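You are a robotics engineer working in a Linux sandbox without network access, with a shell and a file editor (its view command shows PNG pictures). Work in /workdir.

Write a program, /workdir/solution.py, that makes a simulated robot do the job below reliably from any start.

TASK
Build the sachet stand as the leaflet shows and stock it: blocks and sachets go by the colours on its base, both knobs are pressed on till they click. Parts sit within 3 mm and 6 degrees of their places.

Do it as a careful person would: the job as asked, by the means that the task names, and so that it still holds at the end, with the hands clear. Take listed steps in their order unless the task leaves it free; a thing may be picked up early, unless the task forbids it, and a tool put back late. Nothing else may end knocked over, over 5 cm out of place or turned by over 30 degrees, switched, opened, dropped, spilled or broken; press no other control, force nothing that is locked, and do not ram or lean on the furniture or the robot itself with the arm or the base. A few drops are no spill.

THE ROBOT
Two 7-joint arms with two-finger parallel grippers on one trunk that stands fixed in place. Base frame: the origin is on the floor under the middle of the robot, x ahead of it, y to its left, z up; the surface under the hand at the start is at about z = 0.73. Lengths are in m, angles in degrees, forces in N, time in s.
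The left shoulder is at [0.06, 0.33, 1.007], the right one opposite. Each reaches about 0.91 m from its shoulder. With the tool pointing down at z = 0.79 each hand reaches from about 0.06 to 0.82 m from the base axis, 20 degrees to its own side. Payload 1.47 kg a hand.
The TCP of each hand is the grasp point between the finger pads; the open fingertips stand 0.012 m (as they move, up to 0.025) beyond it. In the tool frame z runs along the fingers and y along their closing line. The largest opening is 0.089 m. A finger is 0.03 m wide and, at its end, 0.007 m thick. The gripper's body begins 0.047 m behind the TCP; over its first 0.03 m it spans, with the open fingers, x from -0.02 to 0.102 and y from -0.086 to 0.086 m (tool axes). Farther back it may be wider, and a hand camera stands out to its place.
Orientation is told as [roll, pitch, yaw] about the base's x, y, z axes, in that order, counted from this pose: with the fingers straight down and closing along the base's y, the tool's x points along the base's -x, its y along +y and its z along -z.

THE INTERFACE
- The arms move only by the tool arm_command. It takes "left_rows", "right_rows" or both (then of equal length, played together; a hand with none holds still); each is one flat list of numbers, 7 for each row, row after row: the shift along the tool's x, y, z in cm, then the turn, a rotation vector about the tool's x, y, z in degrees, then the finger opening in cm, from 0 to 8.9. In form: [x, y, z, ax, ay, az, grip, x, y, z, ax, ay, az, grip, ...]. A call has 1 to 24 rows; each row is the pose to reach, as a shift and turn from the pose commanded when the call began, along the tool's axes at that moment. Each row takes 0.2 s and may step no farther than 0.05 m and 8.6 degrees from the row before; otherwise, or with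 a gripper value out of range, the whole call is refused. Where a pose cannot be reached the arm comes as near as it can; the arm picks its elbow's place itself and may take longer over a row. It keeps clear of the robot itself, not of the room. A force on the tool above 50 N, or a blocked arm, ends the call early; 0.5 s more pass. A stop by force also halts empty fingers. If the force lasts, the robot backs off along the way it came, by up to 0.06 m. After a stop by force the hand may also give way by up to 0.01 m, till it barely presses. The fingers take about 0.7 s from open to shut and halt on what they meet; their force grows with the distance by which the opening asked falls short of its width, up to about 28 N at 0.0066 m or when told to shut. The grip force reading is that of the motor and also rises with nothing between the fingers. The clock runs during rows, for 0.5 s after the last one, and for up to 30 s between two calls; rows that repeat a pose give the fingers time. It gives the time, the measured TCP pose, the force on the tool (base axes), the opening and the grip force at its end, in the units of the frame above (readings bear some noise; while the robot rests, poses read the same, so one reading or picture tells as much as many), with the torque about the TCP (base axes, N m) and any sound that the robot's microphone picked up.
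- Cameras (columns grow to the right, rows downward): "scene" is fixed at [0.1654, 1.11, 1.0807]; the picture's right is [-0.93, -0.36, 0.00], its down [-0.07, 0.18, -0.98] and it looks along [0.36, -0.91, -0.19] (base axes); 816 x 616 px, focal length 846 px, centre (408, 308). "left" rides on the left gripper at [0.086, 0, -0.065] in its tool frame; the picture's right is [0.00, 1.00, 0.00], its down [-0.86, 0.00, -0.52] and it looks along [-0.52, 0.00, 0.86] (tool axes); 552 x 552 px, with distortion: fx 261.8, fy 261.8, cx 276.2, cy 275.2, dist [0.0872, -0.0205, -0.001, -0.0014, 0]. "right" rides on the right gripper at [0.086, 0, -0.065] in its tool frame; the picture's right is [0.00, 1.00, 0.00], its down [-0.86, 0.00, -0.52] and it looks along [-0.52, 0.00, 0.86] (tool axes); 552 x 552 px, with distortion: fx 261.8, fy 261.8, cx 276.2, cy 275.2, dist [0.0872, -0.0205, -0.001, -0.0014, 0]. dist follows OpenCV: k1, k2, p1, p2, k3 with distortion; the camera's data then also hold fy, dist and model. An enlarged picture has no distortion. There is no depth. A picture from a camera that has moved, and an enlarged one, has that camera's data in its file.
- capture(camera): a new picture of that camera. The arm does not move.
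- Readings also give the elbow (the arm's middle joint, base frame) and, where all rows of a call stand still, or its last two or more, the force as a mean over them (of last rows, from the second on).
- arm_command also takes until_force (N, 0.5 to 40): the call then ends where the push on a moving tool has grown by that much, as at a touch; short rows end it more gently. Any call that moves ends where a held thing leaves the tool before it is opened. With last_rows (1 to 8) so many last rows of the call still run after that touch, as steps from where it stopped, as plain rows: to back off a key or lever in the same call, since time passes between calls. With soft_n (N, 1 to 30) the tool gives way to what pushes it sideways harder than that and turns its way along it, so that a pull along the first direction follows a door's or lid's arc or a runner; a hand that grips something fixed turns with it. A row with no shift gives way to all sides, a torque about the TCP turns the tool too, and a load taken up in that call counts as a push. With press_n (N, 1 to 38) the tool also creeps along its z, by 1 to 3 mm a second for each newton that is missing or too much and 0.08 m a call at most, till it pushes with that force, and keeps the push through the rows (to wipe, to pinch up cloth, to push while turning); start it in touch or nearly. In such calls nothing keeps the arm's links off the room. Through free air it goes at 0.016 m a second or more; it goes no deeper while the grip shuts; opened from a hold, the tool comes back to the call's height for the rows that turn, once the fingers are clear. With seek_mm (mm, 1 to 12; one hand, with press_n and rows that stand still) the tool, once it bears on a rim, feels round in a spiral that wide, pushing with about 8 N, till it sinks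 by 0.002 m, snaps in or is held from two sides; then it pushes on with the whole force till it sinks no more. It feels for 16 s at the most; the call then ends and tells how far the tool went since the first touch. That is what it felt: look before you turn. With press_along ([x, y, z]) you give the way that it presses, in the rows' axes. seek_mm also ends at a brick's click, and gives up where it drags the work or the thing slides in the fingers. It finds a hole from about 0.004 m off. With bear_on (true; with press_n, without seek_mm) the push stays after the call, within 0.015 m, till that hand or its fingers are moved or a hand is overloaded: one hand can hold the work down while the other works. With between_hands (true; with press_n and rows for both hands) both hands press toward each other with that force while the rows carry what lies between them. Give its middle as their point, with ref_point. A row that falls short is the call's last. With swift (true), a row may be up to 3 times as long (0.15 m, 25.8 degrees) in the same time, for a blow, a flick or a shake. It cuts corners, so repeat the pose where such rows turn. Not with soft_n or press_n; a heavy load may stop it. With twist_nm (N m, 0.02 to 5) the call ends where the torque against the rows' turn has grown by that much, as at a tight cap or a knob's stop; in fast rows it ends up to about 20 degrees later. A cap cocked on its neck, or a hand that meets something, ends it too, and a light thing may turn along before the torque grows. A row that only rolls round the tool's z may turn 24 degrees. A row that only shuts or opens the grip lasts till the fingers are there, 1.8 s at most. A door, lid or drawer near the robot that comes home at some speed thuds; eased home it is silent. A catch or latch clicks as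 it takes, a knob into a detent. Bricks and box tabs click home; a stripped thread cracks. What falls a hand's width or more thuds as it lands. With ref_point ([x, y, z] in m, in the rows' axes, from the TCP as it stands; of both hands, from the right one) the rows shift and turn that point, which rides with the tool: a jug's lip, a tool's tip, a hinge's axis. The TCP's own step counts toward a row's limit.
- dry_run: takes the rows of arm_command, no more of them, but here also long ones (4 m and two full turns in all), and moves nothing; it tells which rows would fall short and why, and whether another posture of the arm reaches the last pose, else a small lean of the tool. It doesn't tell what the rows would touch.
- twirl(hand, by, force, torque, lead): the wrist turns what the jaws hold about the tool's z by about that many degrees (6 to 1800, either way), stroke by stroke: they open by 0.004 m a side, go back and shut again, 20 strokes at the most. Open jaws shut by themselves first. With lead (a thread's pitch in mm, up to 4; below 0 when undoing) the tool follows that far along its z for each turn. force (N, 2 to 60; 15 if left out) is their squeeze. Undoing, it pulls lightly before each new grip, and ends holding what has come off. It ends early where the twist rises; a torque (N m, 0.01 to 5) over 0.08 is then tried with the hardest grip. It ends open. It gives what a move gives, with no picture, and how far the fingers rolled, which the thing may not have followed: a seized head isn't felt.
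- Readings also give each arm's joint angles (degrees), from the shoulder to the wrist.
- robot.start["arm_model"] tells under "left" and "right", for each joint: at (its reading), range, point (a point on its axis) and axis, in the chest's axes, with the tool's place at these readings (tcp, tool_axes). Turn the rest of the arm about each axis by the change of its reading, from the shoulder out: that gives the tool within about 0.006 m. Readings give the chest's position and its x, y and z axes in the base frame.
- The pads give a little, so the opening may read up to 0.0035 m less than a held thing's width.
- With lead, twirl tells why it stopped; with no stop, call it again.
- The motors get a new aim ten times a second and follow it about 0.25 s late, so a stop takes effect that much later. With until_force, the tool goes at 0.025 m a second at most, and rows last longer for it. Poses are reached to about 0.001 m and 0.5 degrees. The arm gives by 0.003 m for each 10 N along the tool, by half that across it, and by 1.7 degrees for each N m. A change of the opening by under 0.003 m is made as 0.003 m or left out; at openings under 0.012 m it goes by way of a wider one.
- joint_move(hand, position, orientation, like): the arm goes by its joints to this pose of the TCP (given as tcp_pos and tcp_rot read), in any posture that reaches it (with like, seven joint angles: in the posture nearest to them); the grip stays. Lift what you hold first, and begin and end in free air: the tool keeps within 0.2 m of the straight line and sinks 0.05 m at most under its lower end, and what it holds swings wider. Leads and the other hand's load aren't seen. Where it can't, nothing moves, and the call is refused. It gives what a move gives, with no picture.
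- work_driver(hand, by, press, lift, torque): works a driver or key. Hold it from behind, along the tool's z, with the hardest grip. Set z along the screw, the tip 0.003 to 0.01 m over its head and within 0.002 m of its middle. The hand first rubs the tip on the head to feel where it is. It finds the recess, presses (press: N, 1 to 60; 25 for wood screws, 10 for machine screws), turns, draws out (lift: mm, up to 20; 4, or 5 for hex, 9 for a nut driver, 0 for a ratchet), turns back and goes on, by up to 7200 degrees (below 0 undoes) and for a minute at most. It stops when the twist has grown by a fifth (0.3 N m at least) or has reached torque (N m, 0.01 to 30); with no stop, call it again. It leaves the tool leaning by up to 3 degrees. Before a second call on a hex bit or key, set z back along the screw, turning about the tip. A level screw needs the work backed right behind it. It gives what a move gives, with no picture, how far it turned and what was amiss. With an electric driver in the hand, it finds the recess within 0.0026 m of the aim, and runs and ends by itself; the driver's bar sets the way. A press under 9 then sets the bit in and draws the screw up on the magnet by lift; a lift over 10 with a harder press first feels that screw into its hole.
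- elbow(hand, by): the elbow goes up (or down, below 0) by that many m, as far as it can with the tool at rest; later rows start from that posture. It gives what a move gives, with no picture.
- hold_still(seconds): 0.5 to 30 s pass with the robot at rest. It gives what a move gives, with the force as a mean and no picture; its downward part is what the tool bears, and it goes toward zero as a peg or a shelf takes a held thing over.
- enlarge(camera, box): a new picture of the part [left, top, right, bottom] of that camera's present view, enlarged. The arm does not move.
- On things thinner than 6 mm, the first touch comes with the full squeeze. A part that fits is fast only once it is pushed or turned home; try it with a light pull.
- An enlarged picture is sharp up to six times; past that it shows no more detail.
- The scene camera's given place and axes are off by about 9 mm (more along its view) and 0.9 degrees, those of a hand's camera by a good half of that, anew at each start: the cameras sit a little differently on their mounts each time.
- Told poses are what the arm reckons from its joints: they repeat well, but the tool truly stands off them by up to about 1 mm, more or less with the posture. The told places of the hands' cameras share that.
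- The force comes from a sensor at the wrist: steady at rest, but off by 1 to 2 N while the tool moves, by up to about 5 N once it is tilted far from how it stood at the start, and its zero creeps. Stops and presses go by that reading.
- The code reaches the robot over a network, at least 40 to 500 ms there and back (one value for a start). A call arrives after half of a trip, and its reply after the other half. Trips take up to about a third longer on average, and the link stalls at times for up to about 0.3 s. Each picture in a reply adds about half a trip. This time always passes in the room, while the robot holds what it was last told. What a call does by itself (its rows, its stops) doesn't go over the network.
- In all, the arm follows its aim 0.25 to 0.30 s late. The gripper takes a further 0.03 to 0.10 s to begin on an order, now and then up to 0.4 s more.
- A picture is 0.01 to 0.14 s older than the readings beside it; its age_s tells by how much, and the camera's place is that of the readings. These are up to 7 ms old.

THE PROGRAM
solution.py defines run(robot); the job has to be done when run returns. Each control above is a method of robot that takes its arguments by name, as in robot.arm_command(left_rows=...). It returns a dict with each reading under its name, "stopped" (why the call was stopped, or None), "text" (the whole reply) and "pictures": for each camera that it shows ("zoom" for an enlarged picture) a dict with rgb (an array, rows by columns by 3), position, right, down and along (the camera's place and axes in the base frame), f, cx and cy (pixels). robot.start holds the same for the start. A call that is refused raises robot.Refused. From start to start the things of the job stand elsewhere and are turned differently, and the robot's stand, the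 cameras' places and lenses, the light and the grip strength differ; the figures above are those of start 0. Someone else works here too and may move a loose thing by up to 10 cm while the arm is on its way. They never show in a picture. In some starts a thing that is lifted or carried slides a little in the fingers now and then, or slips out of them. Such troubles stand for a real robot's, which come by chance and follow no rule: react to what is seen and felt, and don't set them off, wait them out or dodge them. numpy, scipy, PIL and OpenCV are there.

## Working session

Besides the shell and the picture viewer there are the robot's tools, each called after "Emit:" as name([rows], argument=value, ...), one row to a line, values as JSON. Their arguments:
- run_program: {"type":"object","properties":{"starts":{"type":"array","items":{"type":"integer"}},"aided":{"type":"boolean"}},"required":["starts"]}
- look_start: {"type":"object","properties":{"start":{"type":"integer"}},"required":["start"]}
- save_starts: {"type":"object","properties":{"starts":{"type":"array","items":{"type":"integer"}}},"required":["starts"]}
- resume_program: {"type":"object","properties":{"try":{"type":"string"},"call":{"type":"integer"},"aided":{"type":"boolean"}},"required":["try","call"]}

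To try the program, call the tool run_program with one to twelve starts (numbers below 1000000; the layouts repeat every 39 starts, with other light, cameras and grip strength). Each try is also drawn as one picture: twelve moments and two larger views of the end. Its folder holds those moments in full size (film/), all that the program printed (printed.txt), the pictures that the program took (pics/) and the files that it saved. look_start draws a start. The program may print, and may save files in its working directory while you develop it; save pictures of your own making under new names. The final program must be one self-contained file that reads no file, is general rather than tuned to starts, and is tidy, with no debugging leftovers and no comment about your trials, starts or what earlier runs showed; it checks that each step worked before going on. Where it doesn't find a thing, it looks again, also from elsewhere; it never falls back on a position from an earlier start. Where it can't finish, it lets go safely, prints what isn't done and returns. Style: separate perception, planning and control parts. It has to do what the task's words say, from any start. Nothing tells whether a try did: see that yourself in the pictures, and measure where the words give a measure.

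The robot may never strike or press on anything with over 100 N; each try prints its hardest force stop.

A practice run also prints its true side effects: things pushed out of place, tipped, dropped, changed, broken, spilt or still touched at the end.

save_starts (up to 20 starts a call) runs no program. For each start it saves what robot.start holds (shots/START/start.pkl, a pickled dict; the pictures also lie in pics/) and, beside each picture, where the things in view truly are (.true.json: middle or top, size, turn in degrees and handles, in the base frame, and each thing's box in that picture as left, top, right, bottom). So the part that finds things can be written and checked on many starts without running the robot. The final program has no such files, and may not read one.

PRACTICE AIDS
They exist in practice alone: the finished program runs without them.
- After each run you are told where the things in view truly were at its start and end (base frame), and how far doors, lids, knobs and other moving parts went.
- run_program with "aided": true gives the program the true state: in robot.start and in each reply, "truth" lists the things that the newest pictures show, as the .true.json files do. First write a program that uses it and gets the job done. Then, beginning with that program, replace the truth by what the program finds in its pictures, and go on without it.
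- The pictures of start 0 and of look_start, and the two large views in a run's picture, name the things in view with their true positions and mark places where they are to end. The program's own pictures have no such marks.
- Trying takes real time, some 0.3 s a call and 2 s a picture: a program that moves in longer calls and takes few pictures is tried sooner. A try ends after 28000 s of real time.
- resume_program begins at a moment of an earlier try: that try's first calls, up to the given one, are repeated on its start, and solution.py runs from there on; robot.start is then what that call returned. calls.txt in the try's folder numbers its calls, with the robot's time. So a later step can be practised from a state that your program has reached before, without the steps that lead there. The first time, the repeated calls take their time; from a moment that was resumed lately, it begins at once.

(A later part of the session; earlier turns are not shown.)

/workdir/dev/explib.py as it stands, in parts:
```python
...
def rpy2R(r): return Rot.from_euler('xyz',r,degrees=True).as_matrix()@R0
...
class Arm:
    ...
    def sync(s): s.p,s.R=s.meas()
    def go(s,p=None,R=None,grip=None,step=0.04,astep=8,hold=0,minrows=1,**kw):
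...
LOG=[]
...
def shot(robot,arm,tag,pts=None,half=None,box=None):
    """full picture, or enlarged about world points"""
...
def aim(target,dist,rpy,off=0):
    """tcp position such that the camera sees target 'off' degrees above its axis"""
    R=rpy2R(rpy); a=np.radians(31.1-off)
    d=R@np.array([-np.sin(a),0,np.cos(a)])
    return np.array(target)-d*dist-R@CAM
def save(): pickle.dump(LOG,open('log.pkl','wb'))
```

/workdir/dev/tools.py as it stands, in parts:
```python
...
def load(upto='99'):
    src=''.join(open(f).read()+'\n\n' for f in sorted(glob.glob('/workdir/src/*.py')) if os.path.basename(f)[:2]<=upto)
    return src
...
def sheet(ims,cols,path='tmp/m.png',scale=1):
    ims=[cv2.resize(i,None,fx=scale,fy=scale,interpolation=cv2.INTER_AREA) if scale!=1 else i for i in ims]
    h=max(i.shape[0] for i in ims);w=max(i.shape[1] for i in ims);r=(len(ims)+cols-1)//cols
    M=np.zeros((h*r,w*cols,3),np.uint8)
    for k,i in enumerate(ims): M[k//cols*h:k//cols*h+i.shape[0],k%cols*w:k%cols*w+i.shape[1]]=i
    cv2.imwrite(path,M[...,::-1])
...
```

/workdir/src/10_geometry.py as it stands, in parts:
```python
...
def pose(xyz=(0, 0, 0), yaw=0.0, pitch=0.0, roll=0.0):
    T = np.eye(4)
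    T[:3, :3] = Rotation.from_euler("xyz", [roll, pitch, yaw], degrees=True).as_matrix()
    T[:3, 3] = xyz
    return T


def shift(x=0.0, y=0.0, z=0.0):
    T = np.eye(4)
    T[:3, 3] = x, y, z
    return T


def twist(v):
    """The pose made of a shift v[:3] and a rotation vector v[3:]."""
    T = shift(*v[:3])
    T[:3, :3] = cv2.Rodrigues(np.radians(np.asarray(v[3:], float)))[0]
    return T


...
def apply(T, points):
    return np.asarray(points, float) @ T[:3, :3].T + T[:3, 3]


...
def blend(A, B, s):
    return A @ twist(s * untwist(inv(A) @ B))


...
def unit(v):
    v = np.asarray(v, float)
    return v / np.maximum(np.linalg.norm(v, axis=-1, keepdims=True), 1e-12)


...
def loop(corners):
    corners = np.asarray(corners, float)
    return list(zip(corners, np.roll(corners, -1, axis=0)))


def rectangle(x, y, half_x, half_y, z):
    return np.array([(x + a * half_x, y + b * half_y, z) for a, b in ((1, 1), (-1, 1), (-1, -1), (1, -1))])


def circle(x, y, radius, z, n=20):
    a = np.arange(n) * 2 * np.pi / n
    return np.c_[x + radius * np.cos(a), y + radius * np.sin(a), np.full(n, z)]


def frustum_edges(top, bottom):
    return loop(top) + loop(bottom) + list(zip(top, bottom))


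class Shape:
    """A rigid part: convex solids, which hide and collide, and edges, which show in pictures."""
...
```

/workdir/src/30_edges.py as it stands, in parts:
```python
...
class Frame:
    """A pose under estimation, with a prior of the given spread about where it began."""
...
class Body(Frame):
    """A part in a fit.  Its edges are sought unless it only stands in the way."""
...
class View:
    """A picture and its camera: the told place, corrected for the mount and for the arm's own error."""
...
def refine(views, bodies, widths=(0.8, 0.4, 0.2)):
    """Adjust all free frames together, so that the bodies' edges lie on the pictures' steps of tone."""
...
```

```bash
cd /workdir; python3 - <<'E'
import pickle,numpy as np
for s in range(39):
    d=pickle.load(open(f'shots/{s}/start.pkl','rb'))
    print(s,np.round(d['left_joint angles']).astype(int),np.round(d['right_joint angles']).astype(int),end=' | ' if s%2==0 else '\n')
E
cat > dev/e3.py <<'E'
def brief(r,h): return {k:v for k,v in r.items() if not k.startswith(('left_','right_','chest','text','pictures')) or k==h+'_joint angles'}
def run(robot):
    L=Arm(robot,'left');Rr=Arm(robot,'right')
    r=robot.dry_run(left_rows=[0,0,0,0,0,0,8, -10,-20,10,0,0,0,8, -40,-20,10,0,0,0,8, -10,0,0,0,0,60,8]); print(r)
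    r=robot.dry_run(left_rows=[0,0,5,0,0,0,8]); print(r)
    q=robot.start['left_joint angles']; like=[q[0]-180,-q[1],q[2]+180]+q[3:]
    r=robot.joint_move(hand='left',position=[0.45,0.25,1.05],orientation=[0,0,0],like=like); print(brief(r,'left'),r['time'],r['left_tcp_pos'],r['left_tcp_rot'])
    L.last=r;L.sync()
    L.go([0.45,0.0,1.05]); print(L.last['left_joint angles'])
    for i in range(3):
        r=robot.hold_still(seconds=0.5); print(r['left_tcp_pos'],r['left_tcp_rot'],r['left_wrist_force'],r['left_wrist_torque'])
    for d in (0.0003,0.0003,0.0003,-0.0003,-0.0003,0.001):
        L.go(L.p+[d,d,d])
    L.go([0.45,0.0,1.05],[0,0,-100]); print(brief(L.last,'left')); L.sync()
    # gripper seen by the other hand
    L.go([0.45,0.0,1.0],[0,0,0])
    for yaw in (0,90):
        L.go([0.45,0.0,1.0],[0,0,yaw])
        rpy=[0,-59,90]
        Rr.go(aim([0.45,0,1.04],.30,rpy,0),rpy,hold=2)
        for g in (8.9,5.2,2.0,0):
            L.go(grip=g,hold=6); Rr.last=L.last
            shot(robot,Rr,f'grip{yaw}_{g}',box=[160,160,392,392]); shot(robot,L,f'own{yaw}_{g}')
    save()
E
cat dev/explib.py dev/e3.py > solution.py
```

```text
0 [  94  -26  -69  118  -25   74 -145] [ -60   38   84   99  -38   79 -149] | 1 [  29    1    5  112    0   66 -146] [  68  -48  -49  136  -34   81 -144]
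2 [-30 -15  -1 117   0  78 149] [-30 -16 -22 119  -6  77 131] | 3 [  36  -10    4  112    1   78 -140] [  71  -36  -60  124  -31   77 -157]
4 [  40  -13  -14  121   -3   72 -153] [-66 -39  56 129  32  78 155] | 5 [  5  11 -44 102   8  70 139] [  98  -42  -58  117  -35   89 -132]
6 [  39  -14  -14  125   -4   69 -153] [  56  -11  -26  114   -5   76 -149] | 7 [  39  -16  -15  127   -4   69 -154] [  80  -33  -45  119  -23   86 -139]
8 [  38  -20  -16  124   -6   75 -155] [  83  -17  -51  118  -13   73 -142] | 9 [  28   -5    2  115    0   70 -150] [  72  -45  -42  128  -28   89 -139]
10 [  40  -12  -13  120   -3   72 -152] [ -58   39   83   94  -39   82 -151] | 11 [  35  -29  -17  127   -8   81 -158] [   6    3   17  113   -1   64 -156]
12 [  48  -11  -20  114   -4   76 -150] [  89  -47  -54  123  -36   89 -133] | 13 [  40  -12  -13  122   -3   70 -152] [  83  -28  -49  120  -21   81 -139]
14 [  44  -17   -7  118   -2   80 -142] [  79  -33  -48  126  -24   79 -138] | 15 [  21    4   15  109   -1   67 -143] [  78  -32  -67  122  -31   74 -156]
16 [  22    4   13  112   -1   64 -144] [  74  -44  -41  124  -27   92 -139] | 17 [  27   -5    3  118    0   67 -151] [  78  -37  -47  128  -27   80 -138]
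18 [  40  -15  -14  119   -4   76 -153] [  80  -34  -48  125  -25   80 -138] | 19 [  29   -3    3  106    0   77 -148] [  80  -23  -65  123  -22   69 -155]
20 [  39  -18  -15  122   -5   75 -154] [  82  -27  -50  123  -21   76 -140] | 21 [   6   10   15  104   -3   66 -158] [  73  -43  -42  126  -27   89 -139]
22 [  33  -12    5  114    1   78 -142] [  77  -37  -44  122  -24   87 -139] | 23 [ 120  -34  -92  102  -35   79 -145] [ 100  -25  -86  110  -26   73 -157]
24 [  73  -25  -44  126  -18   73 -143] [  46  -14   -7  116   -2   78 -141] | 25 [  41   -7  -12  118   -2   68 -150] [  77  -38  -44  123  -25   86 -139]
26 [  40  -15  -14  119   -4   76 -153] [  84  -25  -49  113  -18   84 -140] | 27 [ 104  -35  -75  119  -35   74 -137] [ -61   36   85   99  -37   80 -150]
28 [  32   -6   -3  114    0   72 -150] [  73  -12  -59  116  -11   71 -161] | 29 [  27   -1    5  113    0   68 -148] [ 112  -41  -87   96  -41   88 -152]
30 [  82  -12  -56  122  -11   65 -149] [  81  -32  -48  123  -24   80 -138] | 31 [  40  -14  -14  117   -3   76 -153] [  76  -41  -42  122  -26   90 -139]
32 [  40  -14  -14  116   -3   78 -153] [ -60   36   84  104  -37   76 -146] | 33 [  40  -15  -14  121   -4   73 -153] [-27   8 -15 100   2  73 137]
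34 [  16    1   10  112    0   67 -153] [  68  -50  -42  125  -31   96 -146] | 35 [  15    0    4  117    0   64 -162] [-98 -27  85 114  29  71 157]
36 [  29    3    7  109    0   68 -144] [-90 -21  69 105  20  83 155] | 37 [  38  -22  -16  128   -6   73 -156] [  47   -9  -17  112   -3   77 -150]
38 [  28   -5    2  114    0   71 -150] [-56 -15   8 124   2  71 131] | 
```

Emit:
run_program(starts=[0])

```text
start 0: the program ran to its end; ended at 50 s after 43 calls; force stops 0; side effects: none; picture: runs/006_start0/film.png
truly, at the start (base frame, m): stand base middle [0.587, 0.039, 0.738], turned -83.0 degrees; end board middle [0.527, 0.272, 0.816], turned 0.0 degrees; side rail middle [0.595, 0.348, 0.755], turned 0.0 degrees; end board middle [0.663, 0.272, 0.816], turned 0.0 degrees; side rail middle [0.595, 0.31, 0.755], turned 0.0 degrees; top bar middle [0.459, 0.063, 0.736], turned -82.0 degrees; drinks sign middle [0.595, 0.234, 0.758], turned 0.0 degrees; sachet block middle [0.716, -0.056, 0.748], turned 6.0 degrees; lime sachet middle [0.58, -0.235, 0.775], turned -90.0 degrees; lime sachet middle [0.682, -0.235, 0.775], turned -90.0 degrees; sachet block middle [0.455, -0.145, 0.748], turned -12.0 degrees; cherry sachet middle [0.509, -0.235, 0.775], turned -90.0 degrees; cherry sachet middle [0.611, -0.235, 0.775], turned -90.0 degrees; sachet block middle [0.644, -0.151, 0.748], turned -3.0 degrees; plum sachet middle [0.543, -0.235, 0.775], turned -90.0 degrees; plum sachet middle [0.645, -0.235, 0.775], turned -90.0 degrees
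truly, at the end (base frame, m): stand base middle [0.587, 0.039, 0.738], turned -83.0 degrees; end board middle [0.527, 0.272, 0.816], turned 0.0 degrees; side rail middle [0.595, 0.348, 0.755], turned 0.0 degrees; end board middle [0.663, 0.272, 0.816], turned 0.0 degrees; side rail middle [0.595, 0.31, 0.755], turned 0.0 degrees; top bar middle [0.459, 0.063, 0.736], turned -82.0 degrees; drinks sign middle [0.595, 0.234, 0.758], turned 0.0 degrees; sachet block middle [0.716, -0.056, 0.748], turned 6.0 degrees; lime sachet middle [0.58, -0.235, 0.775], turned -90.0 degrees; lime sachet middle [0.682, -0.235, 0.775], turned -90.0 degrees; sachet block middle [0.455, -0.145, 0.748], turned -12.0 degrees; cherry sachet middle [0.509, -0.235, 0.775], turned -90.0 degrees; cherry sachet middle [0.611, -0.235, 0.775], turned -90.0 degrees; sachet block middle [0.644, -0.151, 0.748], turned -3.0 degrees; plum sachet middle [0.543, -0.235, 0.775], turned -90.0 degrees; plum sachet middle [0.645, -0.235, 0.775], turned -90.0 degrees
.1 cmd [0.4513 0.0013 1.0513] [-0.2 -0.1 -0.1] got [0.4518, 0.0014, 1.0504] [0.0, 0.0, 0.0] F [-0.2, 0.0, 0.0] w 0.0888 0.1 pics [] real 0.2
left t 18.9 cmd [ 0.45 -0.    1.05] [   0.    0. -100.] got [0.4517, 0.001, 1.0505] [0.1, 0.1, -32.9] F [-0.2, 0.3, 0.2] w 0.0888 0.1 pics [] real 0.6
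{'stopped': None, 'time': 18.9, 'left_joint angles': [-112.4, -7.4, 150.3, 95.4, 3.7, 78.3, -175.5], 'left hand out of reach, approached as far as the arm can': 'row 5 (row 5: joint 7 at its end (1 is at the shoulder); short by 0.0 m and 6.0 degrees)', "left joints allow a turn about the tool's z of": [0.0, -360.0]}
left t 20.6 cmd [ 0.45 -0.    1.  ] [0. 0. 0.] got [0.4499, -0.0001, 0.9992] [0.0, 0.2, 0.1] F [-0.3, 0.1, -0.1] w 0.0888 0.1 pics [] real 0.4
left t 21.4 cmd [0.45 0.   1.  ] [ 0.  0. -0.] got [0.4501, -0.0005, 0.9997] [0.0, 0.2, 0.2] F [-0.3, 0.3, 0.1] w 0.0888 0.0 pics [] real 0.2
right t 24.0 cmd [ 0.45   -0.2     1.0797] [ -0. -59.  90.] got [0.4944, -0.2271, 1.0477] [14.2, -39.8, 51.8] F [-0.7, -0.2, 0.1] w 0.0888 0.1 pics [] real 0.8
left t 26.1 cmd [0.45 0.   1.  ] [ 0.  0. -0.] got [0.4496, -0.0004, 0.9995] [0.0, 0.2, 0.2] F [-0.2, 0.1, 0.2] w 0.0888 0.1 pics [] real 0.6
left t 28.8 cmd [0.45 0.   1.  ] [ 0.  0. -0.] got [0.4496, -0.0004, 0.9995] [0.0, 0.2, 0.2] F [-0.2, 0.2, 0.1] w 0.052 0.0 pics [] real 0.5
left t 31.5 cmd [0.45 0.   1.  ] [ 0.  0. -0.] got [0.4496, -0.0004, 0.9995] [0.0, 0.2, 0.2] F [-0.2, 0.3, 0.4] w 0.02 0.0 pics [] real 0.5
left t 34.3 cmd [0.45 0.   1.  ] [ 0.  0. -0.] got [0.4496, -0.0004, 0.9995] [0.0, 0.2, 0.2] F [-0.2, 0.4, 0.3] w 0.0 22.3 pics [] real 0.6
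left t 37.7 cmd [ 0.45 -0.    1.  ] [ 0.  0. 90.] got [0.4494, -0.0003, 0.9993] [0.1, 0.1, 90.3] F [-0.1, 0.1, 0.4] w 0.0 22.3 pics [] real 0.9
right t 38.9 cmd [ 0.45   -0.2     1.0797] [ -0. -59.  90.] got [0.4943, -0.2272, 1.0476] [14.4, -39.7, 51.6] F [-0.7, -0.2, 0.0] w 0.0888 0.1 pics [] real 0.3
left t 41.6 cmd [ 0.45 -0.    1.  ] [ 0.  0. 90.] got [0.4496, -0.0006, 0.9991] [0.1, 0.1, 90.3] F [0.0, -0.1, 0.1] w 0.0888 0.1 pics [] real 0.5
left t 44.4 cmd [ 0.45 -0.    1.  ] [ 0.  0. 90.] got [0.4496, -0.0006, 0.9991] [0.1, 0.1, 90.3] F [0.0, 0.2, 0.0] w 0.052 0.1 pics [] real 0.5
left t 47.1 cmd [ 0.45 -0.    1.  ] [ 0.  0. 90.] got [0.4496, -0.0006, 0.9991] [0.1, 0.1, 90.3] F [-0.2, 0.1, 0.1] w 0.02 0.0 pics [] real 0.5
left t 49.7 cmd [ 0.45 -0.    1.  ] [ 0.  0. 90.] got [0.4496, -0.0006, 0.9991] [0.1, 0.1, 90.3] F [-0.1, 0.2, 0.0] w 0.0 23.0 pics [] real 0.5
```

```bash
cd /workdir; head -22 runs/006_start0/printed.txt | cut -c1-1200
```

```text
{'stopped': None, 'text': 'left hand would fall short: row 3, 4 (row 3: the arm is stretched; short by 0.185 m and 0.0 degrees; another posture of the arm reaches the last pose)', 'left hand would fall short': 'row 3, 4 (row 3: the arm is stretched; short by 0.185 m and 0.0 degrees; another posture of the arm reaches the last pose)', 'pictures': {}}
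{'stopped': None, 'text': 'every row is in reach', 'every row is in reach': '', 'pictures': {}}
{'stopped': None, 'time': 5.3, 'left_joint angles': [-93.6, 36.7, 123.3, 117.9, -30.0, 84.9, -141.5]} 5.3 [0.4499, 0.2502, 1.05] [-0.2, -0.1, -0.1]
left t 8.1 cmd [ 0.45 -0.    1.05] [-0.2 -0.1 -0.1] got [0.4508, 0.0006, 1.0491] [0.0, 0.0, -0.1] F [0.1, 0.4, -0.1] w 0.0888 0.1 pics [] real 0.8
[-77.1, -16.3, 107.9, 95.6, 15.7, 79.7, -151.4]
[0.4508, 0.0007, 1.049] [0.1, 0.0, 0.0] [0.0, 0.4, -0.1] [-0.05, 0.0, 0.0]
[0.4508, 0.0007, 1.049] [0.1, 0.0, 0.0] [-0.1, 0.3, 0.0] [-0.05, 0.0, 0.0]
[0.4508, 0.0007, 1.049] [0.0, 0.0, 0.0] [0.0, 0.4, -0.1] [-0.05, 0.0, 0.01]
left t 12.2 cmd [4.5030e-01 3.0000e-04 1.0503e+00] [-0.2 -0.1 -0.1] got [0.4518, 0.0012, 1.0499] [0.1, 0.0, 0.0] F [0.5, 0.5, 0.1] w 0.0888 0.0 pics [] real 0.3
left t 13.8 cmd [4.5060e-01 6.0000e-04 1.0506e+00] [-0.2 -0.1 -0.1] got [0.4511, 0.0011, 1.0493] [0.1, 0.0, 0.0] F [0.0, 0.2, 0.2] w 0.0888 0.1 pics [] real 0.3
left t 14.6 cmd [4.5090e-01 9.0000e-04 1.0509e+00] [-0.2 -0.1 -0.1] got [0.4509, 0.001, 1.0503] [0.1, 0.0, 0.0] F [0.0, 0.3, 0.2] w 0.0888 0.1 pics [] real 0.2
left t 15.4 cmd [4.5060e-01 6.0000e-04 1.0506e+00] [-0.2 -0.1 -0.1] got [0.4515, -0.0001, 1.0494] [0.1, 0.0, 0.0] F [-0.2, 0.2, 0.0] w 0.0888 0.1 pics [] real 0.2
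left t 16.3 cmd [4.5030e-01 3.0000e-04 1.0503e+00] [-0.2 -0.1 -0.1] got [0.4515, -0.0002, 1.0496] [0.0, 0.0, 0.0] F [-0.1, 0.1, -0.1] w 0.0888 0.0 pics [] real 0.2
left t 17.1 cmd [0.4513 0.0013 1.0513] [-0.2 -0.1 -0.1] got [0.4518, 0.0014, 1.0504] [0.0, 0.0, 0.0] F [-0.2, 0.0, 0.0] w 0.0888 0.1 pics [] real 0.2
left t 18.9 cmd [ 0.45 -0.    1.05] [   0.    0. -100.] got [0.4517, 0.001, 1.0505] [0.1, 0.1, -32.9] F [-0.2, 0.3, 0.2] w 0.0888 0.1 pics [] real 0.6
{'stopped': None, 'time': 18.9, 'left_joint angles': [-112.4, -7.4, 150.3, 95.4, 3.7, 78.3, -175.5], 'left hand out of reach, approached as far as the arm can': 'row 5 (row 5: joint 7 at its end (1 is at the shoulder); short by 0.0 m and 6.0 degrees)', "left joints allow a turn about the tool's z of": [0.0, -360.0]}
left t 20.6 cmd [ 0.45 -0.    1.  ] [0. 0. 0.] got [0.4499, -0.0001, 0.9992] [0.0, 0.2, 0.1] F [-0.3, 0.1, -0.1] w 0.0888 0.1 pics [] real 0.4
left t 21.4 cmd [0.45 0.   1.  ] [ 0.  0. -0.] got [0.4501, -0.0005, 0.9997] [0.0, 0.2, 0.2] F [-0.3, 0.3, 0.1] w 0.0888 0.0 pics [] real 0.2
right t 24.0 cmd [ 0.45   -0.2     1.0797] [ -0. -59.  90.] got [0.4944, -0.2271, 1.0477] [14.2, -39.8, 51.8] F [-0.7, -0.2, 0.1] w 0.0888 0.1 pics [] real 0.8
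left t 26.1 cmd [0.45 0.   1.  ] [ 0.  0. -0.] got [0.4496, -0.0004, 0.9995] [0.0, 0.2, 0.2] F [-0.2, 0.1, 0.2] w 0.0888 0.1 pics [] real 0.6
left t 28.8 cmd [0.45 0.   1.  ] [ 0.  0. -0.] got [0.4496, -0.0004, 0.9995] [0.0, 0.2, 0.2] F [-0.2, 0.2, 0.1] w 0.052 0.0 pics [] real 0.5
left t 31.5 cmd [0.45 0.   1.  ] [ 0.  0. -0.] got [0.4496, -0.0004, 0.9995] [0.0, 0.2, 0.2] F [-0.2, 0.3, 0.4] w 0.02 0.0 pics [] real 0.5
```

```bash
cd /workdir; cat > dev/t2.py <<'E'
from tools import *
log=pickle.load(open('runs/006_start0/log.pkl','rb'))
D={e['tag']:e for e in log}
sheet([D[k]['pic']['rgb'] for k in ['grip0_8.9','grip0_0','grip90_8.9','grip90_0','own0_8.9','own0_5.2','own0_2.0','own0_0']],4,scale=.75)
E
python3 dev/t2.py
```

```text
(no output)
```

View /workdir/tmp/m.png

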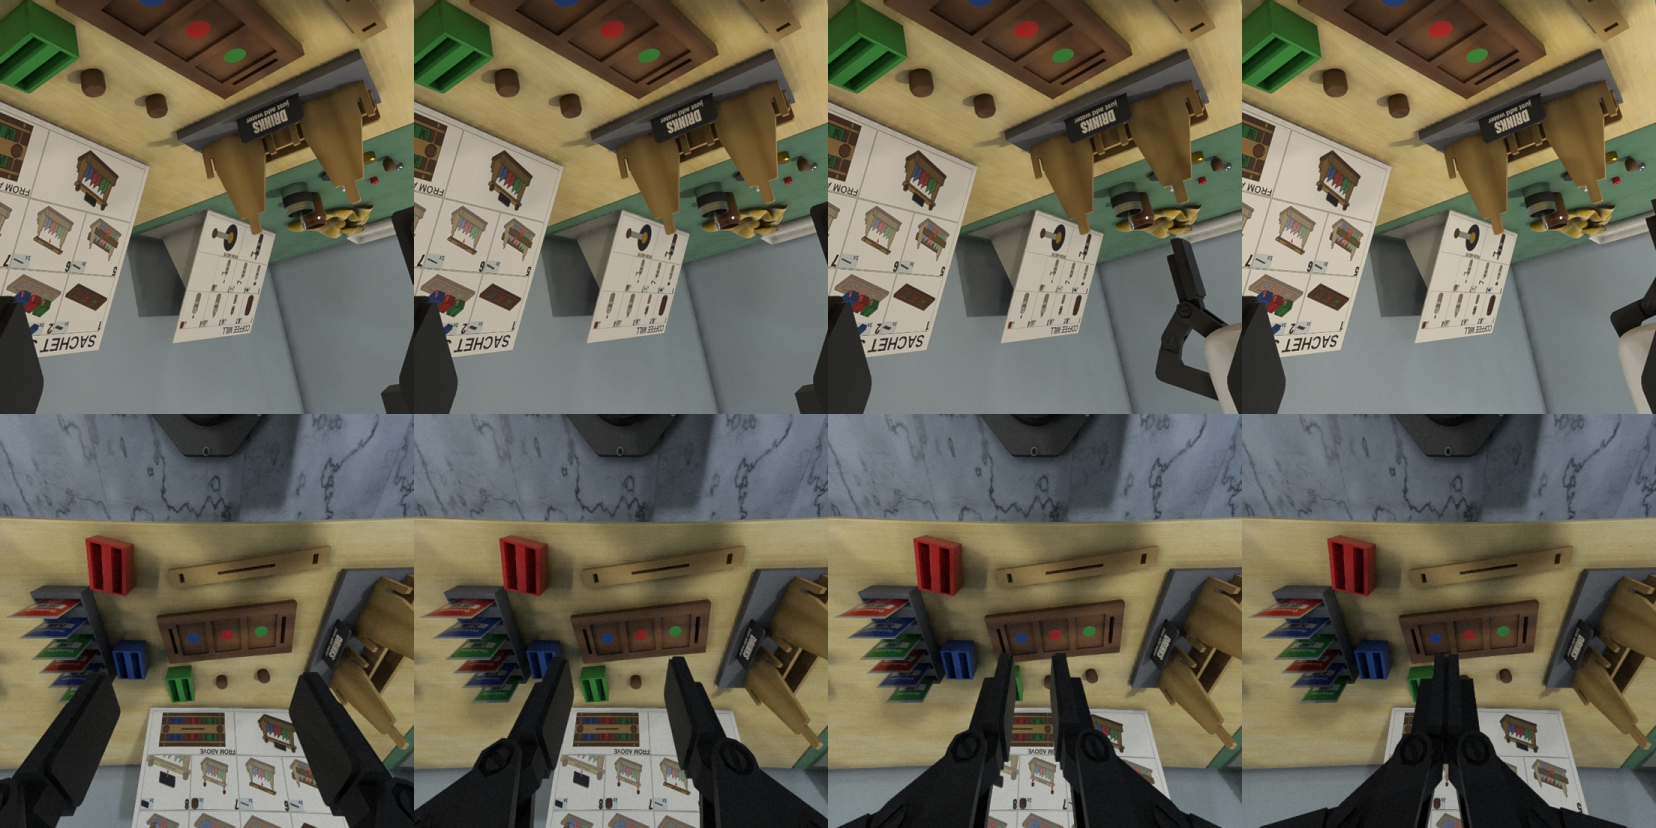

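```bash
cd /workdir; cat > src/50_kinematics.py <<'E'
# ----------------------------------------------------------------------------
# Planning, part 1: what an arm can reach.
# ----------------------------------------------------------------------------

TOOL_DOWN = np.diag([-1.0, 1.0, -1.0, 1.0])


def tool_pose(xyz, yaw=0.0, pitch=0.0, roll=0.0):
    return pose(xyz, yaw, pitch, roll) @ TOOL_DOWN


class Arm:
    """The kinematic model of one arm."""

    def __init__(self, model, chest):
        self.zero = np.array(model["at"], float)
        self.low, self.high = np.array(model["range"], float).T
        self.points = apply(chest, 1000 * np.array(model["point"]))
        self.axes = unit(np.array(model["axis"]) @ chest[:3, :3].T)
        self.tool = shift(*apply(chest, 1000 * np.array(model["tcp"])))
        self.tool[:3, :3] = Rotation.from_matrix(chest[:3, :3] @ np.array(model["tool_axes"]).T).as_matrix()
        self.shoulder = self.points[0]

    def forward(self, joints):
        """The tool's pose and its Jacobian (mm and degrees for each degree)."""
        turns = Rotation.from_rotvec(self.axes * (joints - self.zero)[:, None], degrees=True).as_matrix()
        R, t = np.eye(3), np.zeros(3)
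        points, axes = np.zeros((7, 3)), np.zeros((7, 3))
        for k, (turn, point, axis) in enumerate(zip(turns, self.points, self.axes)):
            points[k], axes[k] = R @ point + t, R @ axis
            R = R @ turn
            t = points[k] - R @ point
        T = shift(*(R @ self.tool[:3, 3] + t))
        T[:3, :3] = R @ self.tool[:3, :3]
        return T, np.vstack([np.radians(np.cross(axes, T[:3, 3] - points)).T, axes.T])
E
cat > dev/t3.py <<'E'
from tools import *
d=pickle.load(open('shots/0/start.pkl','rb'))
chest=shift(0,0,1007)
A={h:Arm(d['arm_model'][h],chest) for h in('left','right')}
def follow(arm,q,T1,W=np.ones(7),n=20):
    q=np.array(q,float);T0=arm.forward(q)[0]
    for s in np.linspace(0,1,n+1)[1:]:
        G=blend(T0,T1,s)
        for _ in range(5):
            T,J=arm.forward(q); e=np.r_[G[:3,3]-T[:3,3],Rotation.from_matrix(G[:3,:3]@T[:3,:3].T).as_rotvec(degrees=True)]
            J=J*W; q+=W*(J.T@np.linalg.solve(J@J.T+1e-4*np.eye(6),e))
    return q
print(follow(A['left'],d['left_joint angles'],tool_pose((587,39,978.8))),[168.4,-39.8,-119.3,78.5,-34.4,81.1,-131.6])
print(follow(A['left'],d['left_joint angles'],tool_pose((560,130,1000),0,-45)),[77.0, -11.4, -51.8, 133.0, -69.4, 26.3, -100.4])
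print(follow(A['left'],[-93.6,36.7,123.3,117.9,-30,84.9,-141.5],tool_pose((450,0,1050))),[-77.1,-16.3,107.9,95.6,15.7,79.7,-151.4])
q=follow(A['right'],d['right_joint angles'],tool_pose((450,-450,1020)));print(q,follow(A['right'],q,tool_pose((587,39,978.8))),[4.4, 48.4, 57.7, 62.2, -39.3, 87.5, -127.2])
for h in A:
    for q in ([0,0,0,90,0,90,0],[0,30,0,90,0,90,0],[20,30,0,90,0,90,0],[0,30,20,90,0,90,0],[0,30,0,90,20,90,0],[0,30,0,90,0,70,0],[0,30,0,90,0,90,30]):
        T=A[h].forward(np.array(q,float))[0]; print(h,q,T[:3,3],Rotation.from_matrix((T@TOOL_DOWN)[:3,:3]).as_euler('xyz',degrees=True))
a=A['left']
for j4 in(-3,0,5,10,15,20,30,40):
    q=a.zero.copy();q[3]=j4
    R=Rotation.from_rotvec(a.axes[3]*(j4-a.zero[3]),degrees=True).as_matrix(); print(j4,np.linalg.norm(R@(a.points[5]-a.points[3])+a.points[3]-a.points[0]).round(1),end='; ')
log=pickle.load(open('runs/005_start0/log.pkl','rb'))
for e in log[::2]:
    h=e['hand'];r=e['read'];T=A[h].forward(np.array(r[h+'_joint angles']))[0];print(h,T[:3,3]-np.array(r[h+'_tcp_pos'])*1000,end=' ')
E
python3 dev/t3.py
```

```text
[ 168.45  -39.73 -119.41   78.64  -34.32   81.02 -131.71] [168.4, -39.8, -119.3, 78.5, -34.4, 81.1, -131.6]
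[  78.76  -11.85  -53.3   132.87  -70.02   26.74 -100.07] [77.0, -11.4, -51.8, 133.0, -69.4, 26.3, -100.4]
[ -75.62  -17.52  105.71   95.36   17.1    80.19 -152.19] [-77.1, -16.3, 107.9, 95.6, 15.7, 79.7, -151.4]
[-110.86   46.67  116.69  119.23  -40.6    87.14 -162.18] [   4.52   48.67   57.97   61.85  -39.58   87.73 -127.06] [4.4, 48.4, 57.7, 62.2, -39.3, 87.5, -127.2]
left [0, 0, 0, 90, 0, 90, 0] [ 531.    330.04 1130.72] [   0.01    0.   -179.99]
left [0, 30, 0, 90, 0, 90, 0] [529.76 330.04 878.64] [   0.    -30.   -179.99]
left [20, 30, 0, 90, 0, 90, 0] [501.44 169.37 878.64] [  0.   -30.   160.01]
left [0, 30, 20, 90, 0, 90, 0] [505.17 168.95 892.84] [ 11.17 -28.02 157.21]
left [0, 30, 0, 90, 20, 90, 0] [537.2  245.64 891.52] [  20.    -30.   -179.99]
left [0, 30, 0, 90, 0, 70, 0] [619.32 330.05 874.14] [   0.    -10.   -179.99]
left [0, 30, 0, 90, 0, 90, 30] [529.77 330.03 878.63] [ -16.1   -25.66 -146.3 ]
right [0, 0, 0, 90, 0, 90, 0] [ 530.96 -329.92 1130.63] [ -0.     0.   179.99]
right [0, 30, 0, 90, 0, 90, 0] [ 529.68 -329.92  878.58] [  0.   -30.   179.99]
right [20, 30, 0, 90, 0, 90, 0] [ 501.33 -169.28  878.58] [   0.    -30.   -160.01]
right [0, 30, 20, 90, 0, 90, 0] [ 505.06 -168.84  892.8 ] [ -11.17  -28.02 -157.21]
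right [0, 30, 0, 90, 20, 90, 0] [ 537.16 -245.51  891.52] [-20.   -30.   179.99]
right [0, 30, 0, 90, 0, 70, 0] [ 619.26 -329.93  874.08] [  0.   -10.   179.99]
right [0, 30, 0, 90, 0, 90, 30] [ 529.72 -329.91  878.56] [ 16.1  -25.66 146.3 ]
-3 632.4; 0 635.9; 5 640.9; 10 644.7; 15 647.2; 20 648.6; 30 647.5; 40 641.6; left [ 0.53  0.46 -0.18] left [ 0.82  0.85 -0.08] left [-0.15 -0.07 -0.3 ] left [ 0.54  0.26 -0.19] left [-0.29 -0.26  0.41] left [-0.41 -0.27  0.04] left [ 0.24 -0.11  0.22] left [-0.24 -0.31 -0.09] left [0.36 0.37 0.2 ] right [ 0.15 -0.44 -0.23] right [-0.09  0.01 -0.25] right [-0.16 -0.15 -0.09] right [-0.05 -0.25  0.6 ] right [-0.09 -0.14 -0.5 ] right [ 0.5  -0.31  0.32] right [ 0.02 -0.1  -0.41] right [ 0.13 -0.11 -0.32] right [ 0.1   0.31 -0.03] 
```

```bash
cd /workdir; cat > dev/e4.py <<'E'
def run(robot):
    L=Arm(robot,'left');Rr=Arm(robot,'right')
    Rr.go([0.45,-0.45,1.02])
    r=robot.joint_move(hand='left',position=[0.55,0.06,0.98],orientation=[0,0,0],like=[30,10,0,100,0,80,-150]); L.last=r;L.sync(); L.p=np.array([0.55,0.06,0.98]);L.R=rpy2R([0,0,0])
    B=np.array([0.587,0.039,0.746])
    corners=B+np.array([[.07,.135,0],[.07,-.135,0],[-.07,.135,0],[-.07,-.135,0]])
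    def s(tag):
        shot(robot,L,tag,corners); LOG[-1]['cmd']=L.p.copy()
    s('start')
    for i in range(2): L.go(); s('zero')
    for i in range(2): L.last=robot.hold_still(seconds=1); s('still')
    for i in range(6): L.go(L.p+[0.0003,0,0]); s('x+.3')
    for i in range(6): L.go(L.p+[0,-0.0003,0],hold=3); s('y-.3h')
    for i in range(3):
        L.go(L.p+[0,0,-0.03],step=0.005); s('down')
        L.go(L.p+[0,0,0.03],step=0.03); s('up')
    for i in range(3):
        L.go(L.p+[0,0,-0.03],step=0.005,until_force=5); s('downF')
        L.go(L.p+[0,0,0.03],step=0.03,hold=3); s('uph')
    for i in range(8): L.go(L.p+[0,0,-0.002],step=0.001); s('z-2')
    save()
E
cat dev/explib.py dev/e4.py > solution.py
cat > dev/t4.py <<'E'
from tools import *
log=pickle.load(open(sorted(glob.glob('runs/*/log.pkl'))[-1],'rb'))
def make(L=125,W=56,H=16,px=26.75,py=37.75,pitch=66,sx=105,sw=3.4,sl=30.4,floor=11.4,r=12):
    edges=frustum_edges(rectangle(0,0,L,W,H),rectangle(0,0,L,W,0))
    for k in(-1,0,1): edges+=loop(rectangle(k*pitch,0,px,py,H))+loop(circle(k*pitch,0,r,floor,40))
    for k in(-1,1): edges+=loop(rectangle(k*sx,0,sw,sl,H))
    return Shape([box(-L,L,-W,W,0,floor),box(-L,L,W-10,W,0,H),box(-L,L,-W,10-W,0,H),box(L-10,L,-W,W,0,H),box(-L,10-L,-W,W,0,H)],edges)
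sh=make();mount=Frame(twist([1.89,-0.31,7.52,0.36,-0.22,-0.09]))
for e in log:
    v=View(e['pic'],mount); b=Body(sh,pose((586.4,39.6,730),-82.5),(5,5,5,.001,.001,.001)); refine([v],[b],(1.5,.8,.4,.2))
    cmd=e['cmd']*1000; tcp=np.array(e['read']['left_tcp_pos'])*1000
    R=v.told[:3,:3]@Rotation.from_euler('xyz',[-31.13,0,90],degrees=True).as_matrix().T
    cam=v.told[:3,3]-R@[86,0,-65]
    print(f"{e['tag']:6s} tcp-cmd",tcp-cmd,'cam-cmd',cam-cmd,'base',b.T[:3,3]-[586.4,39.6,730],Rotation.from_matrix(R@TOOL_DOWN[:3,:3]).as_euler('xyz',degrees=True),e['read']['time'])
E
```

```text
(no output)
```

Emit:
run_program(starts=[0])

```text
start 0: the program ran to its end; ended at 59 s after 75 calls; force stops 0; side effects: none; picture: runs/007_start0/film.png
truly, at the start (base frame, m): stand base middle [0.587, 0.039, 0.738], turned -83.0 degrees; end board middle [0.527, 0.272, 0.816], turned 0.0 degrees; side rail middle [0.595, 0.348, 0.755], turned 0.0 degrees; end board middle [0.663, 0.272, 0.816], turned 0.0 degrees; side rail middle [0.595, 0.31, 0.755], turned 0.0 degrees; top bar middle [0.459, 0.063, 0.736], turned -82.0 degrees; drinks sign middle [0.595, 0.234, 0.758], turned 0.0 degrees; sachet block middle [0.716, -0.056, 0.748], turned 6.0 degrees; lime sachet middle [0.58, -0.235, 0.775], turned -90.0 degrees; lime sachet middle [0.682, -0.235, 0.775], turned -90.0 degrees; sachet block middle [0.455, -0.145, 0.748], turned -12.0 degrees; cherry sachet middle [0.509, -0.235, 0.775], turned -90.0 degrees; cherry sachet middle [0.611, -0.235, 0.775], turned -90.0 degrees; sachet block middle [0.644, -0.151, 0.748], turned -3.0 degrees; plum sachet middle [0.543, -0.235, 0.775], turned -90.0 degrees; plum sachet middle [0.645, -0.235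, 0.775], turned -90.0 degrees
truly, at the end (base frame, m): stand base middle [0.587, 0.039, 0.738], turned -83.0 degrees; end board middle [0.527, 0.272, 0.816], turned 0.0 degrees; side rail middle [0.595, 0.348, 0.755], turned 0.0 degrees; end board middle [0.663, 0.272, 0.816], turned 0.0 degrees; side rail middle [0.595, 0.31, 0.755], turned 0.0 degrees; top bar middle [0.459, 0.063, 0.736], turned -82.0 degrees; drinks sign middle [0.595, 0.234, 0.758], turned 0.0 degrees; sachet block middle [0.716, -0.056, 0.748], turned 6.0 degrees; lime sachet middle [0.58, -0.235, 0.775], turned -90.0 degrees; lime sachet middle [0.682, -0.235, 0.775], turned -90.0 degrees; sachet block middle [0.455, -0.145, 0.748], turned -12.0 degrees; cherry sachet middle [0.509, -0.235, 0.775], turned -90.0 degrees; cherry sachet middle [0.611, -0.235, 0.775], turned -90.0 degrees; sachet block middle [0.644, -0.151, 0.748], turned -3.0 degrees; plum sachet middle [0.543, -0.235, 0.775], turned -90.0 degrees; plum sachet middle [0.645, -0.235, 0.775], turned -90.0 degrees
F [-0.2, 0.4, -0.1] w 0.0888 0.1 pics [] real 0.5
left t 31.9 cmd [0.5518 0.0582 0.98  ] [0. 0. 0.] got [0.5518, 0.0582, 0.9796] [-0.1, 0.0, 0.0] F [-0.5, 0.1, -0.6] w 0.0888 0.1 pics [] real 0.3
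left t 34.1 cmd [0.5518 0.0582 0.95  ] [0. 0. 0.] got [0.5517, 0.0584, 0.9501] [0.0, 0.0, 0.0] F [-0.1, 0.1, 0.4] w 0.0888 0.1 pics [] real 0.6
left t 35.3 cmd [0.5518 0.0582 0.98  ] [0. 0. 0.] got [0.5514, 0.0581, 0.9802] [-0.1, 0.0, 0.0] F [-0.3, 0.3, -0.3] w 0.0888 0.1 pics [] real 0.3
left t 37.5 cmd [0.5518 0.0582 0.95  ] [0. 0. 0.] got [0.5516, 0.0583, 0.9494] [0.0, 0.0, 0.0] F [-0.1, 0.0, 0.3] w 0.0888 0.1 pics [] real 0.5
left t 39.3 cmd [0.5518 0.0582 0.98  ] [0. 0. 0.] got [0.5518, 0.0585, 0.9799] [0.0, 0.0, 0.0] F [-0.2, 0.1, -0.1] w 0.0888 0.0 pics [] real 0.4
left t 41.5 cmd [0.5518 0.0582 0.95  ] [0. 0. 0.] got [0.5518, 0.0585, 0.9502] [0.0, 0.0, 0.0] F [-0.2, 0.1, 0.2] w 0.0888 0.0 pics [] real 0.5
left t 43.2 cmd [0.5518 0.0582 0.98  ] [0. 0. 0.] got [0.5516, 0.0583, 0.9796] [0.0, 0.0, 0.0] F [-0.2, 0.4, 0.1] w 0.0888 0.0 pics [] real 0.4
left t 45.4 cmd [0.5518 0.0582 0.95  ] [0. 0. 0.] got [0.5515, 0.0582, 0.9492] [0.0, 0.0, 0.0] F [-0.2, 0.0, 0.1] w 0.0888 0.1 pics [] real 0.5
left t 47.2 cmd [0.5518 0.0582 0.98  ] [0. 0. 0.] got [0.5517, 0.0581, 0.9798] [0.0, 0.0, 0.0] F [-0.3, 0.2, 0.2] w 0.0888 0.1 pics [] real 0.4
left t 48.6 cmd [0.5518 0.0582 0.978 ] [0. 0. 0.] got [0.5515, 0.0583, 0.9784] [0.0, 0.0, 0.0] F [-0.2, 0.6, 0.1] w 0.0888 0.1 pics [] real 0.3
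left t 50.0 cmd [0.5518 0.0582 0.976 ] [0. 0. 0.] got [0.5518, 0.0581, 0.976] [0.0, 0.0, 0.0] F [-0.4, 0.2, 0.1] w 0.0888 0.0 pics [] real 0.3
left t 51.4 cmd [0.5518 0.0582 0.974 ] [0. 0. 0.] got [0.5514, 0.0581, 0.9738] [0.0, 0.0, 0.0] F [-0.2, 0.3, 0.4] w 0.0888 0.1 pics [] real 0.3
left t 52.8 cmd [0.5518 0.0582 0.972 ] [0. 0. 0.] got [0.5517, 0.0582, 0.972] [0.0, 0.0, 0.0] F [-0.2, 0.3, 0.2] w 0.0888 0.1 pics [] real 0.4
left t 54.2 cmd [0.5518 0.0582 0.97  ] [0. 0. 0.] got [0.5519, 0.058, 0.9701] [0.0, 0.0, 0.0] F [-0.3, 0.2, 0.5] w 0.0888 0.2 pics [] real 0.3
left t 55.6 cmd [0.5518 0.0582 0.968 ] [0. 0. 0.] got [0.5519, 0.0581, 0.9681] [0.0, 0.0, 0.0] F [-0.3, 0.0, 0.2] w 0.0888 0.1 pics [] real 0.3
left t 57.0 cmd [0.5518 0.0582 0.966 ] [0. 0. 0.] got [0.5518, 0.0579, 0.9662] [0.0, 0.0, 0.0] F [-0.3, 0.4, 0.4] w 0.0888 0.1 pics [] real 0.4
left t 58.4 cmd [0.5518 0.0582 0.964 ] [0. 0. 0.] got [0.5519, 0.0581, 0.9639] [0.0, 0.0, 0.0] F [-0.4, 0.2, 0.2] w 0.0888 0.1 pics [] real 0.4
```

```bash
cd /workdir; python3 dev/t4.py
```

```text
start  tcp-cmd [-0.1 -0.3 -0.3] cam-cmd [ 0.11  0.93 -1.92] base [0.67 0.07 0.04] [0.02 0.08 0.  ] 4.2
zero   tcp-cmd [-0.1  0.1 -0.1] cam-cmd [-0.01  1.13 -1.52] base [ 0.43 -0.02  0.07] [0.02 0.01 0.  ] 5.2
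zero   tcp-cmd [-0.1  0.1 -0.1] cam-cmd [-0.01  1.14 -1.52] base [ 0.4  -0.02  0.1 ] [0.02 0.01 0.01] 6.2
still  tcp-cmd [-0.1  0.1 -0.1] cam-cmd [-0.01  1.14 -1.52] base [ 0.41 -0.04  0.09] [0.02 0.01 0.01] 7.9
still  tcp-cmd [-0.1  0.1 -0.1] cam-cmd [-0.01  1.13 -1.52] base [ 0.41 -0.03  0.08] [0.02 0.01 0.  ] 9.7
x+.3   tcp-cmd [-0.4  0.1 -0.1] cam-cmd [-0.31  1.14 -1.52] base [ 0.43 -0.04  0.08] [0.02 0.01 0.01] 10.6
x+.3   tcp-cmd [ 0.1  0.5 -0.2] cam-cmd [ 0.4   1.41 -1.7 ] base [ 0.5  -0.25 -0.09] [ 0.02 -0.   -0.01] 11.6
x+.3   tcp-cmd [-0.2  0.4 -0.3] cam-cmd [ 0.01  1.3  -1.69] base [ 0.55 -0.28 -0.04] [ 0.02 -0.01 -0.02] 12.6
x+.3   tcp-cmd [-0.5  0.4 -0.3] cam-cmd [-0.29  1.3  -1.69] base [ 0.56 -0.28 -0.07] [ 0.02 -0.01 -0.02] 13.6
x+.3   tcp-cmd [-0.2 -0.8  0. ] cam-cmd [-0.4   0.31 -1.5 ] base [ 0.37 -0.15  0.08] [ 0.02 -0.   -0.  ] 14.6
x+.3   tcp-cmd [ 0.3 -0.2 -0.1] cam-cmd [ 0.42  1.04 -1.38] base [ 0.49 -0.01  0.2 ] [ 0.02 -0.01  0.01] 15.6
y-.3h  tcp-cmd [ 0.2 -0.1 -0.2] cam-cmd [ 0.32  1.23 -1.38] base [ 0.48 -0.    0.23] [ 0.02 -0.02  0.  ] 17.2
y-.3h  tcp-cmd [ 0.2  0.2 -0.2] cam-cmd [ 0.32  1.53 -1.38] base [ 0.48 -0.04  0.22] [ 0.02 -0.02  0.  ] 18.8
y-.3h  tcp-cmd [ 0.2  0.6 -0.2] cam-cmd [ 0.32  1.83 -1.38] base [ 0.48 -0.01  0.25] [ 0.02 -0.01  0.  ] 20.4
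y-.3h  tcp-cmd [-0.4 -0.1 -0.1] cam-cmd [-0.1   0.73 -1.41] base [ 0.56 -0.06  0.22] [ 0.03  0.   -0.  ] 22.0
y-.3h  tcp-cmd [-0.4  0.3 -0.1] cam-cmd [-0.1   1.03 -1.4 ] base [ 0.57 -0.06  0.22] [ 0.03 -0.   -0.  ] 23.6
y-.3h  tcp-cmd [-0.4  0.6 -0.1] cam-cmd [-0.1   1.33 -1.4 ] base [ 0.57 -0.06  0.22] [ 0.03 -0.   -0.  ] 25.2
down   tcp-cmd [-0.1  0.3  0.2] cam-cmd [-0.04  1.25 -1.45] base [ 0.45 -0.08 -0.12] [0.03 0.03 0.01] 27.4
up     tcp-cmd [-0.4 -0.6  0.2] cam-cmd [-0.11  0.25 -0.89] base [ 0.53 -0.21  0.25] [-0.02 -0.08 -0.02] 28.6
down   tcp-cmd [ 0.1  0.  -0.5] cam-cmd [ 0.46  1.05 -1.85] base [ 0.74 -0.04 -0.16] [0.04 0.03 0.01] 30.7
up     tcp-cmd [ 0.   0.  -0.4] cam-cmd [ 0.    1.02 -1.6 ] base [ 0.38 -0.26  0.11] [ 0.01 -0.    0.01] 31.9
down   tcp-cmd [-0.1  0.2  0.1] cam-cmd [-0.    0.83 -1.01] base [ 0.62 -0.39  0.28] [0.02 0.   0.  ] 34.1
up     tcp-cmd [-0.4 -0.1  0.2] cam-cmd [ 0.06  0.6  -0.93] base [ 0.83 -0.34  0.25] [-0.01 -0.05  0.01] 35.3
downF  tcp-cmd [-0.2  0.1 -0.6] cam-cmd [-0.24  0.76 -2.06] base [ 0.49 -0.14 -0.29] [0.04 0.04 0.01] 37.5
uph    tcp-cmd [ 0.   0.3 -0.1] cam-cmd [ 0.31  1.41 -1.39] base [ 0.56 -0.01  0.07] [ 0.01 -0.01  0.  ] 39.3
downF  tcp-cmd [0.  0.3 0.2] cam-cmd [ 0.38  1.14 -1.43] base [ 0.72 -0.05  0.  ] [ 0.04  0.02 -0.01] 41.5
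uph    tcp-cmd [-0.2  0.1 -0.4] cam-cmd [ 0.12  0.92 -1.37] base [ 0.52 -0.23  0.28] [ 0.   -0.02  0.01] 43.2
downF  tcp-cmd [-0.3  0.  -0.8] cam-cmd [-0.04  0.92 -1.95] base [ 0.6  -0.19  0.15] [ 0.02  0.03 -0.  ] 45.4
uph    tcp-cmd [-0.1 -0.1 -0.2] cam-cmd [ 0.12  0.7  -1.48] base [ 0.66 -0.39  0.12] [ 0.02 -0.02 -0.02] 47.2
z-2    tcp-cmd [-0.3  0.1  0.4] cam-cmd [ 0.18  0.92 -0.82] base [ 0.62 -0.19  0.14] [0.01 0.01 0.  ] 48.6
z-2    tcp-cmd [ 0.  -0.1  0. ] cam-cmd [ 0.07  0.81 -1.44] base [ 0.56 -0.37 -0.01] [ 0.01  0.02 -0.  ] 50.0
z-2    tcp-cmd [-0.4 -0.1 -0.2] cam-cmd [ 0.07  0.8  -1.24] base [ 0.6  -0.38  0.12] [ 0.02  0.02 -0.01] 51.4
z-2    tcp-cmd [-0.1  0.   0. ] cam-cmd [ 0.09  0.95 -1.52] base [ 0.45 -0.12  0.06] [0.02 0.01 0.02] 52.8
z-2    tcp-cmd [ 0.1 -0.2  0.1] cam-cmd [ 0.1   0.69 -1.3 ] base [ 0.42 -0.31  0.2 ] [ 0.01 -0.   -0.02] 54.2
z-2    tcp-cmd [ 0.1 -0.1  0.1] cam-cmd [ 0.29  0.84 -1.11] base [0.62 0.05 0.15] [ 0.04  0.01 -0.  ] 55.6
z-2    tcp-cmd [ 0.  -0.3  0.2] cam-cmd [ 0.2   0.75 -1.31] base [ 0.55 -0.13 -0.18] [0.03 0.   0.01] 57.0
z-2    tcp-cmd [ 0.1 -0.1 -0.1] cam-cmd [ 0.28  0.71 -1.63] base [ 0.61 -0.26 -0.06] [0.   0.02 0.01] 58.4
```

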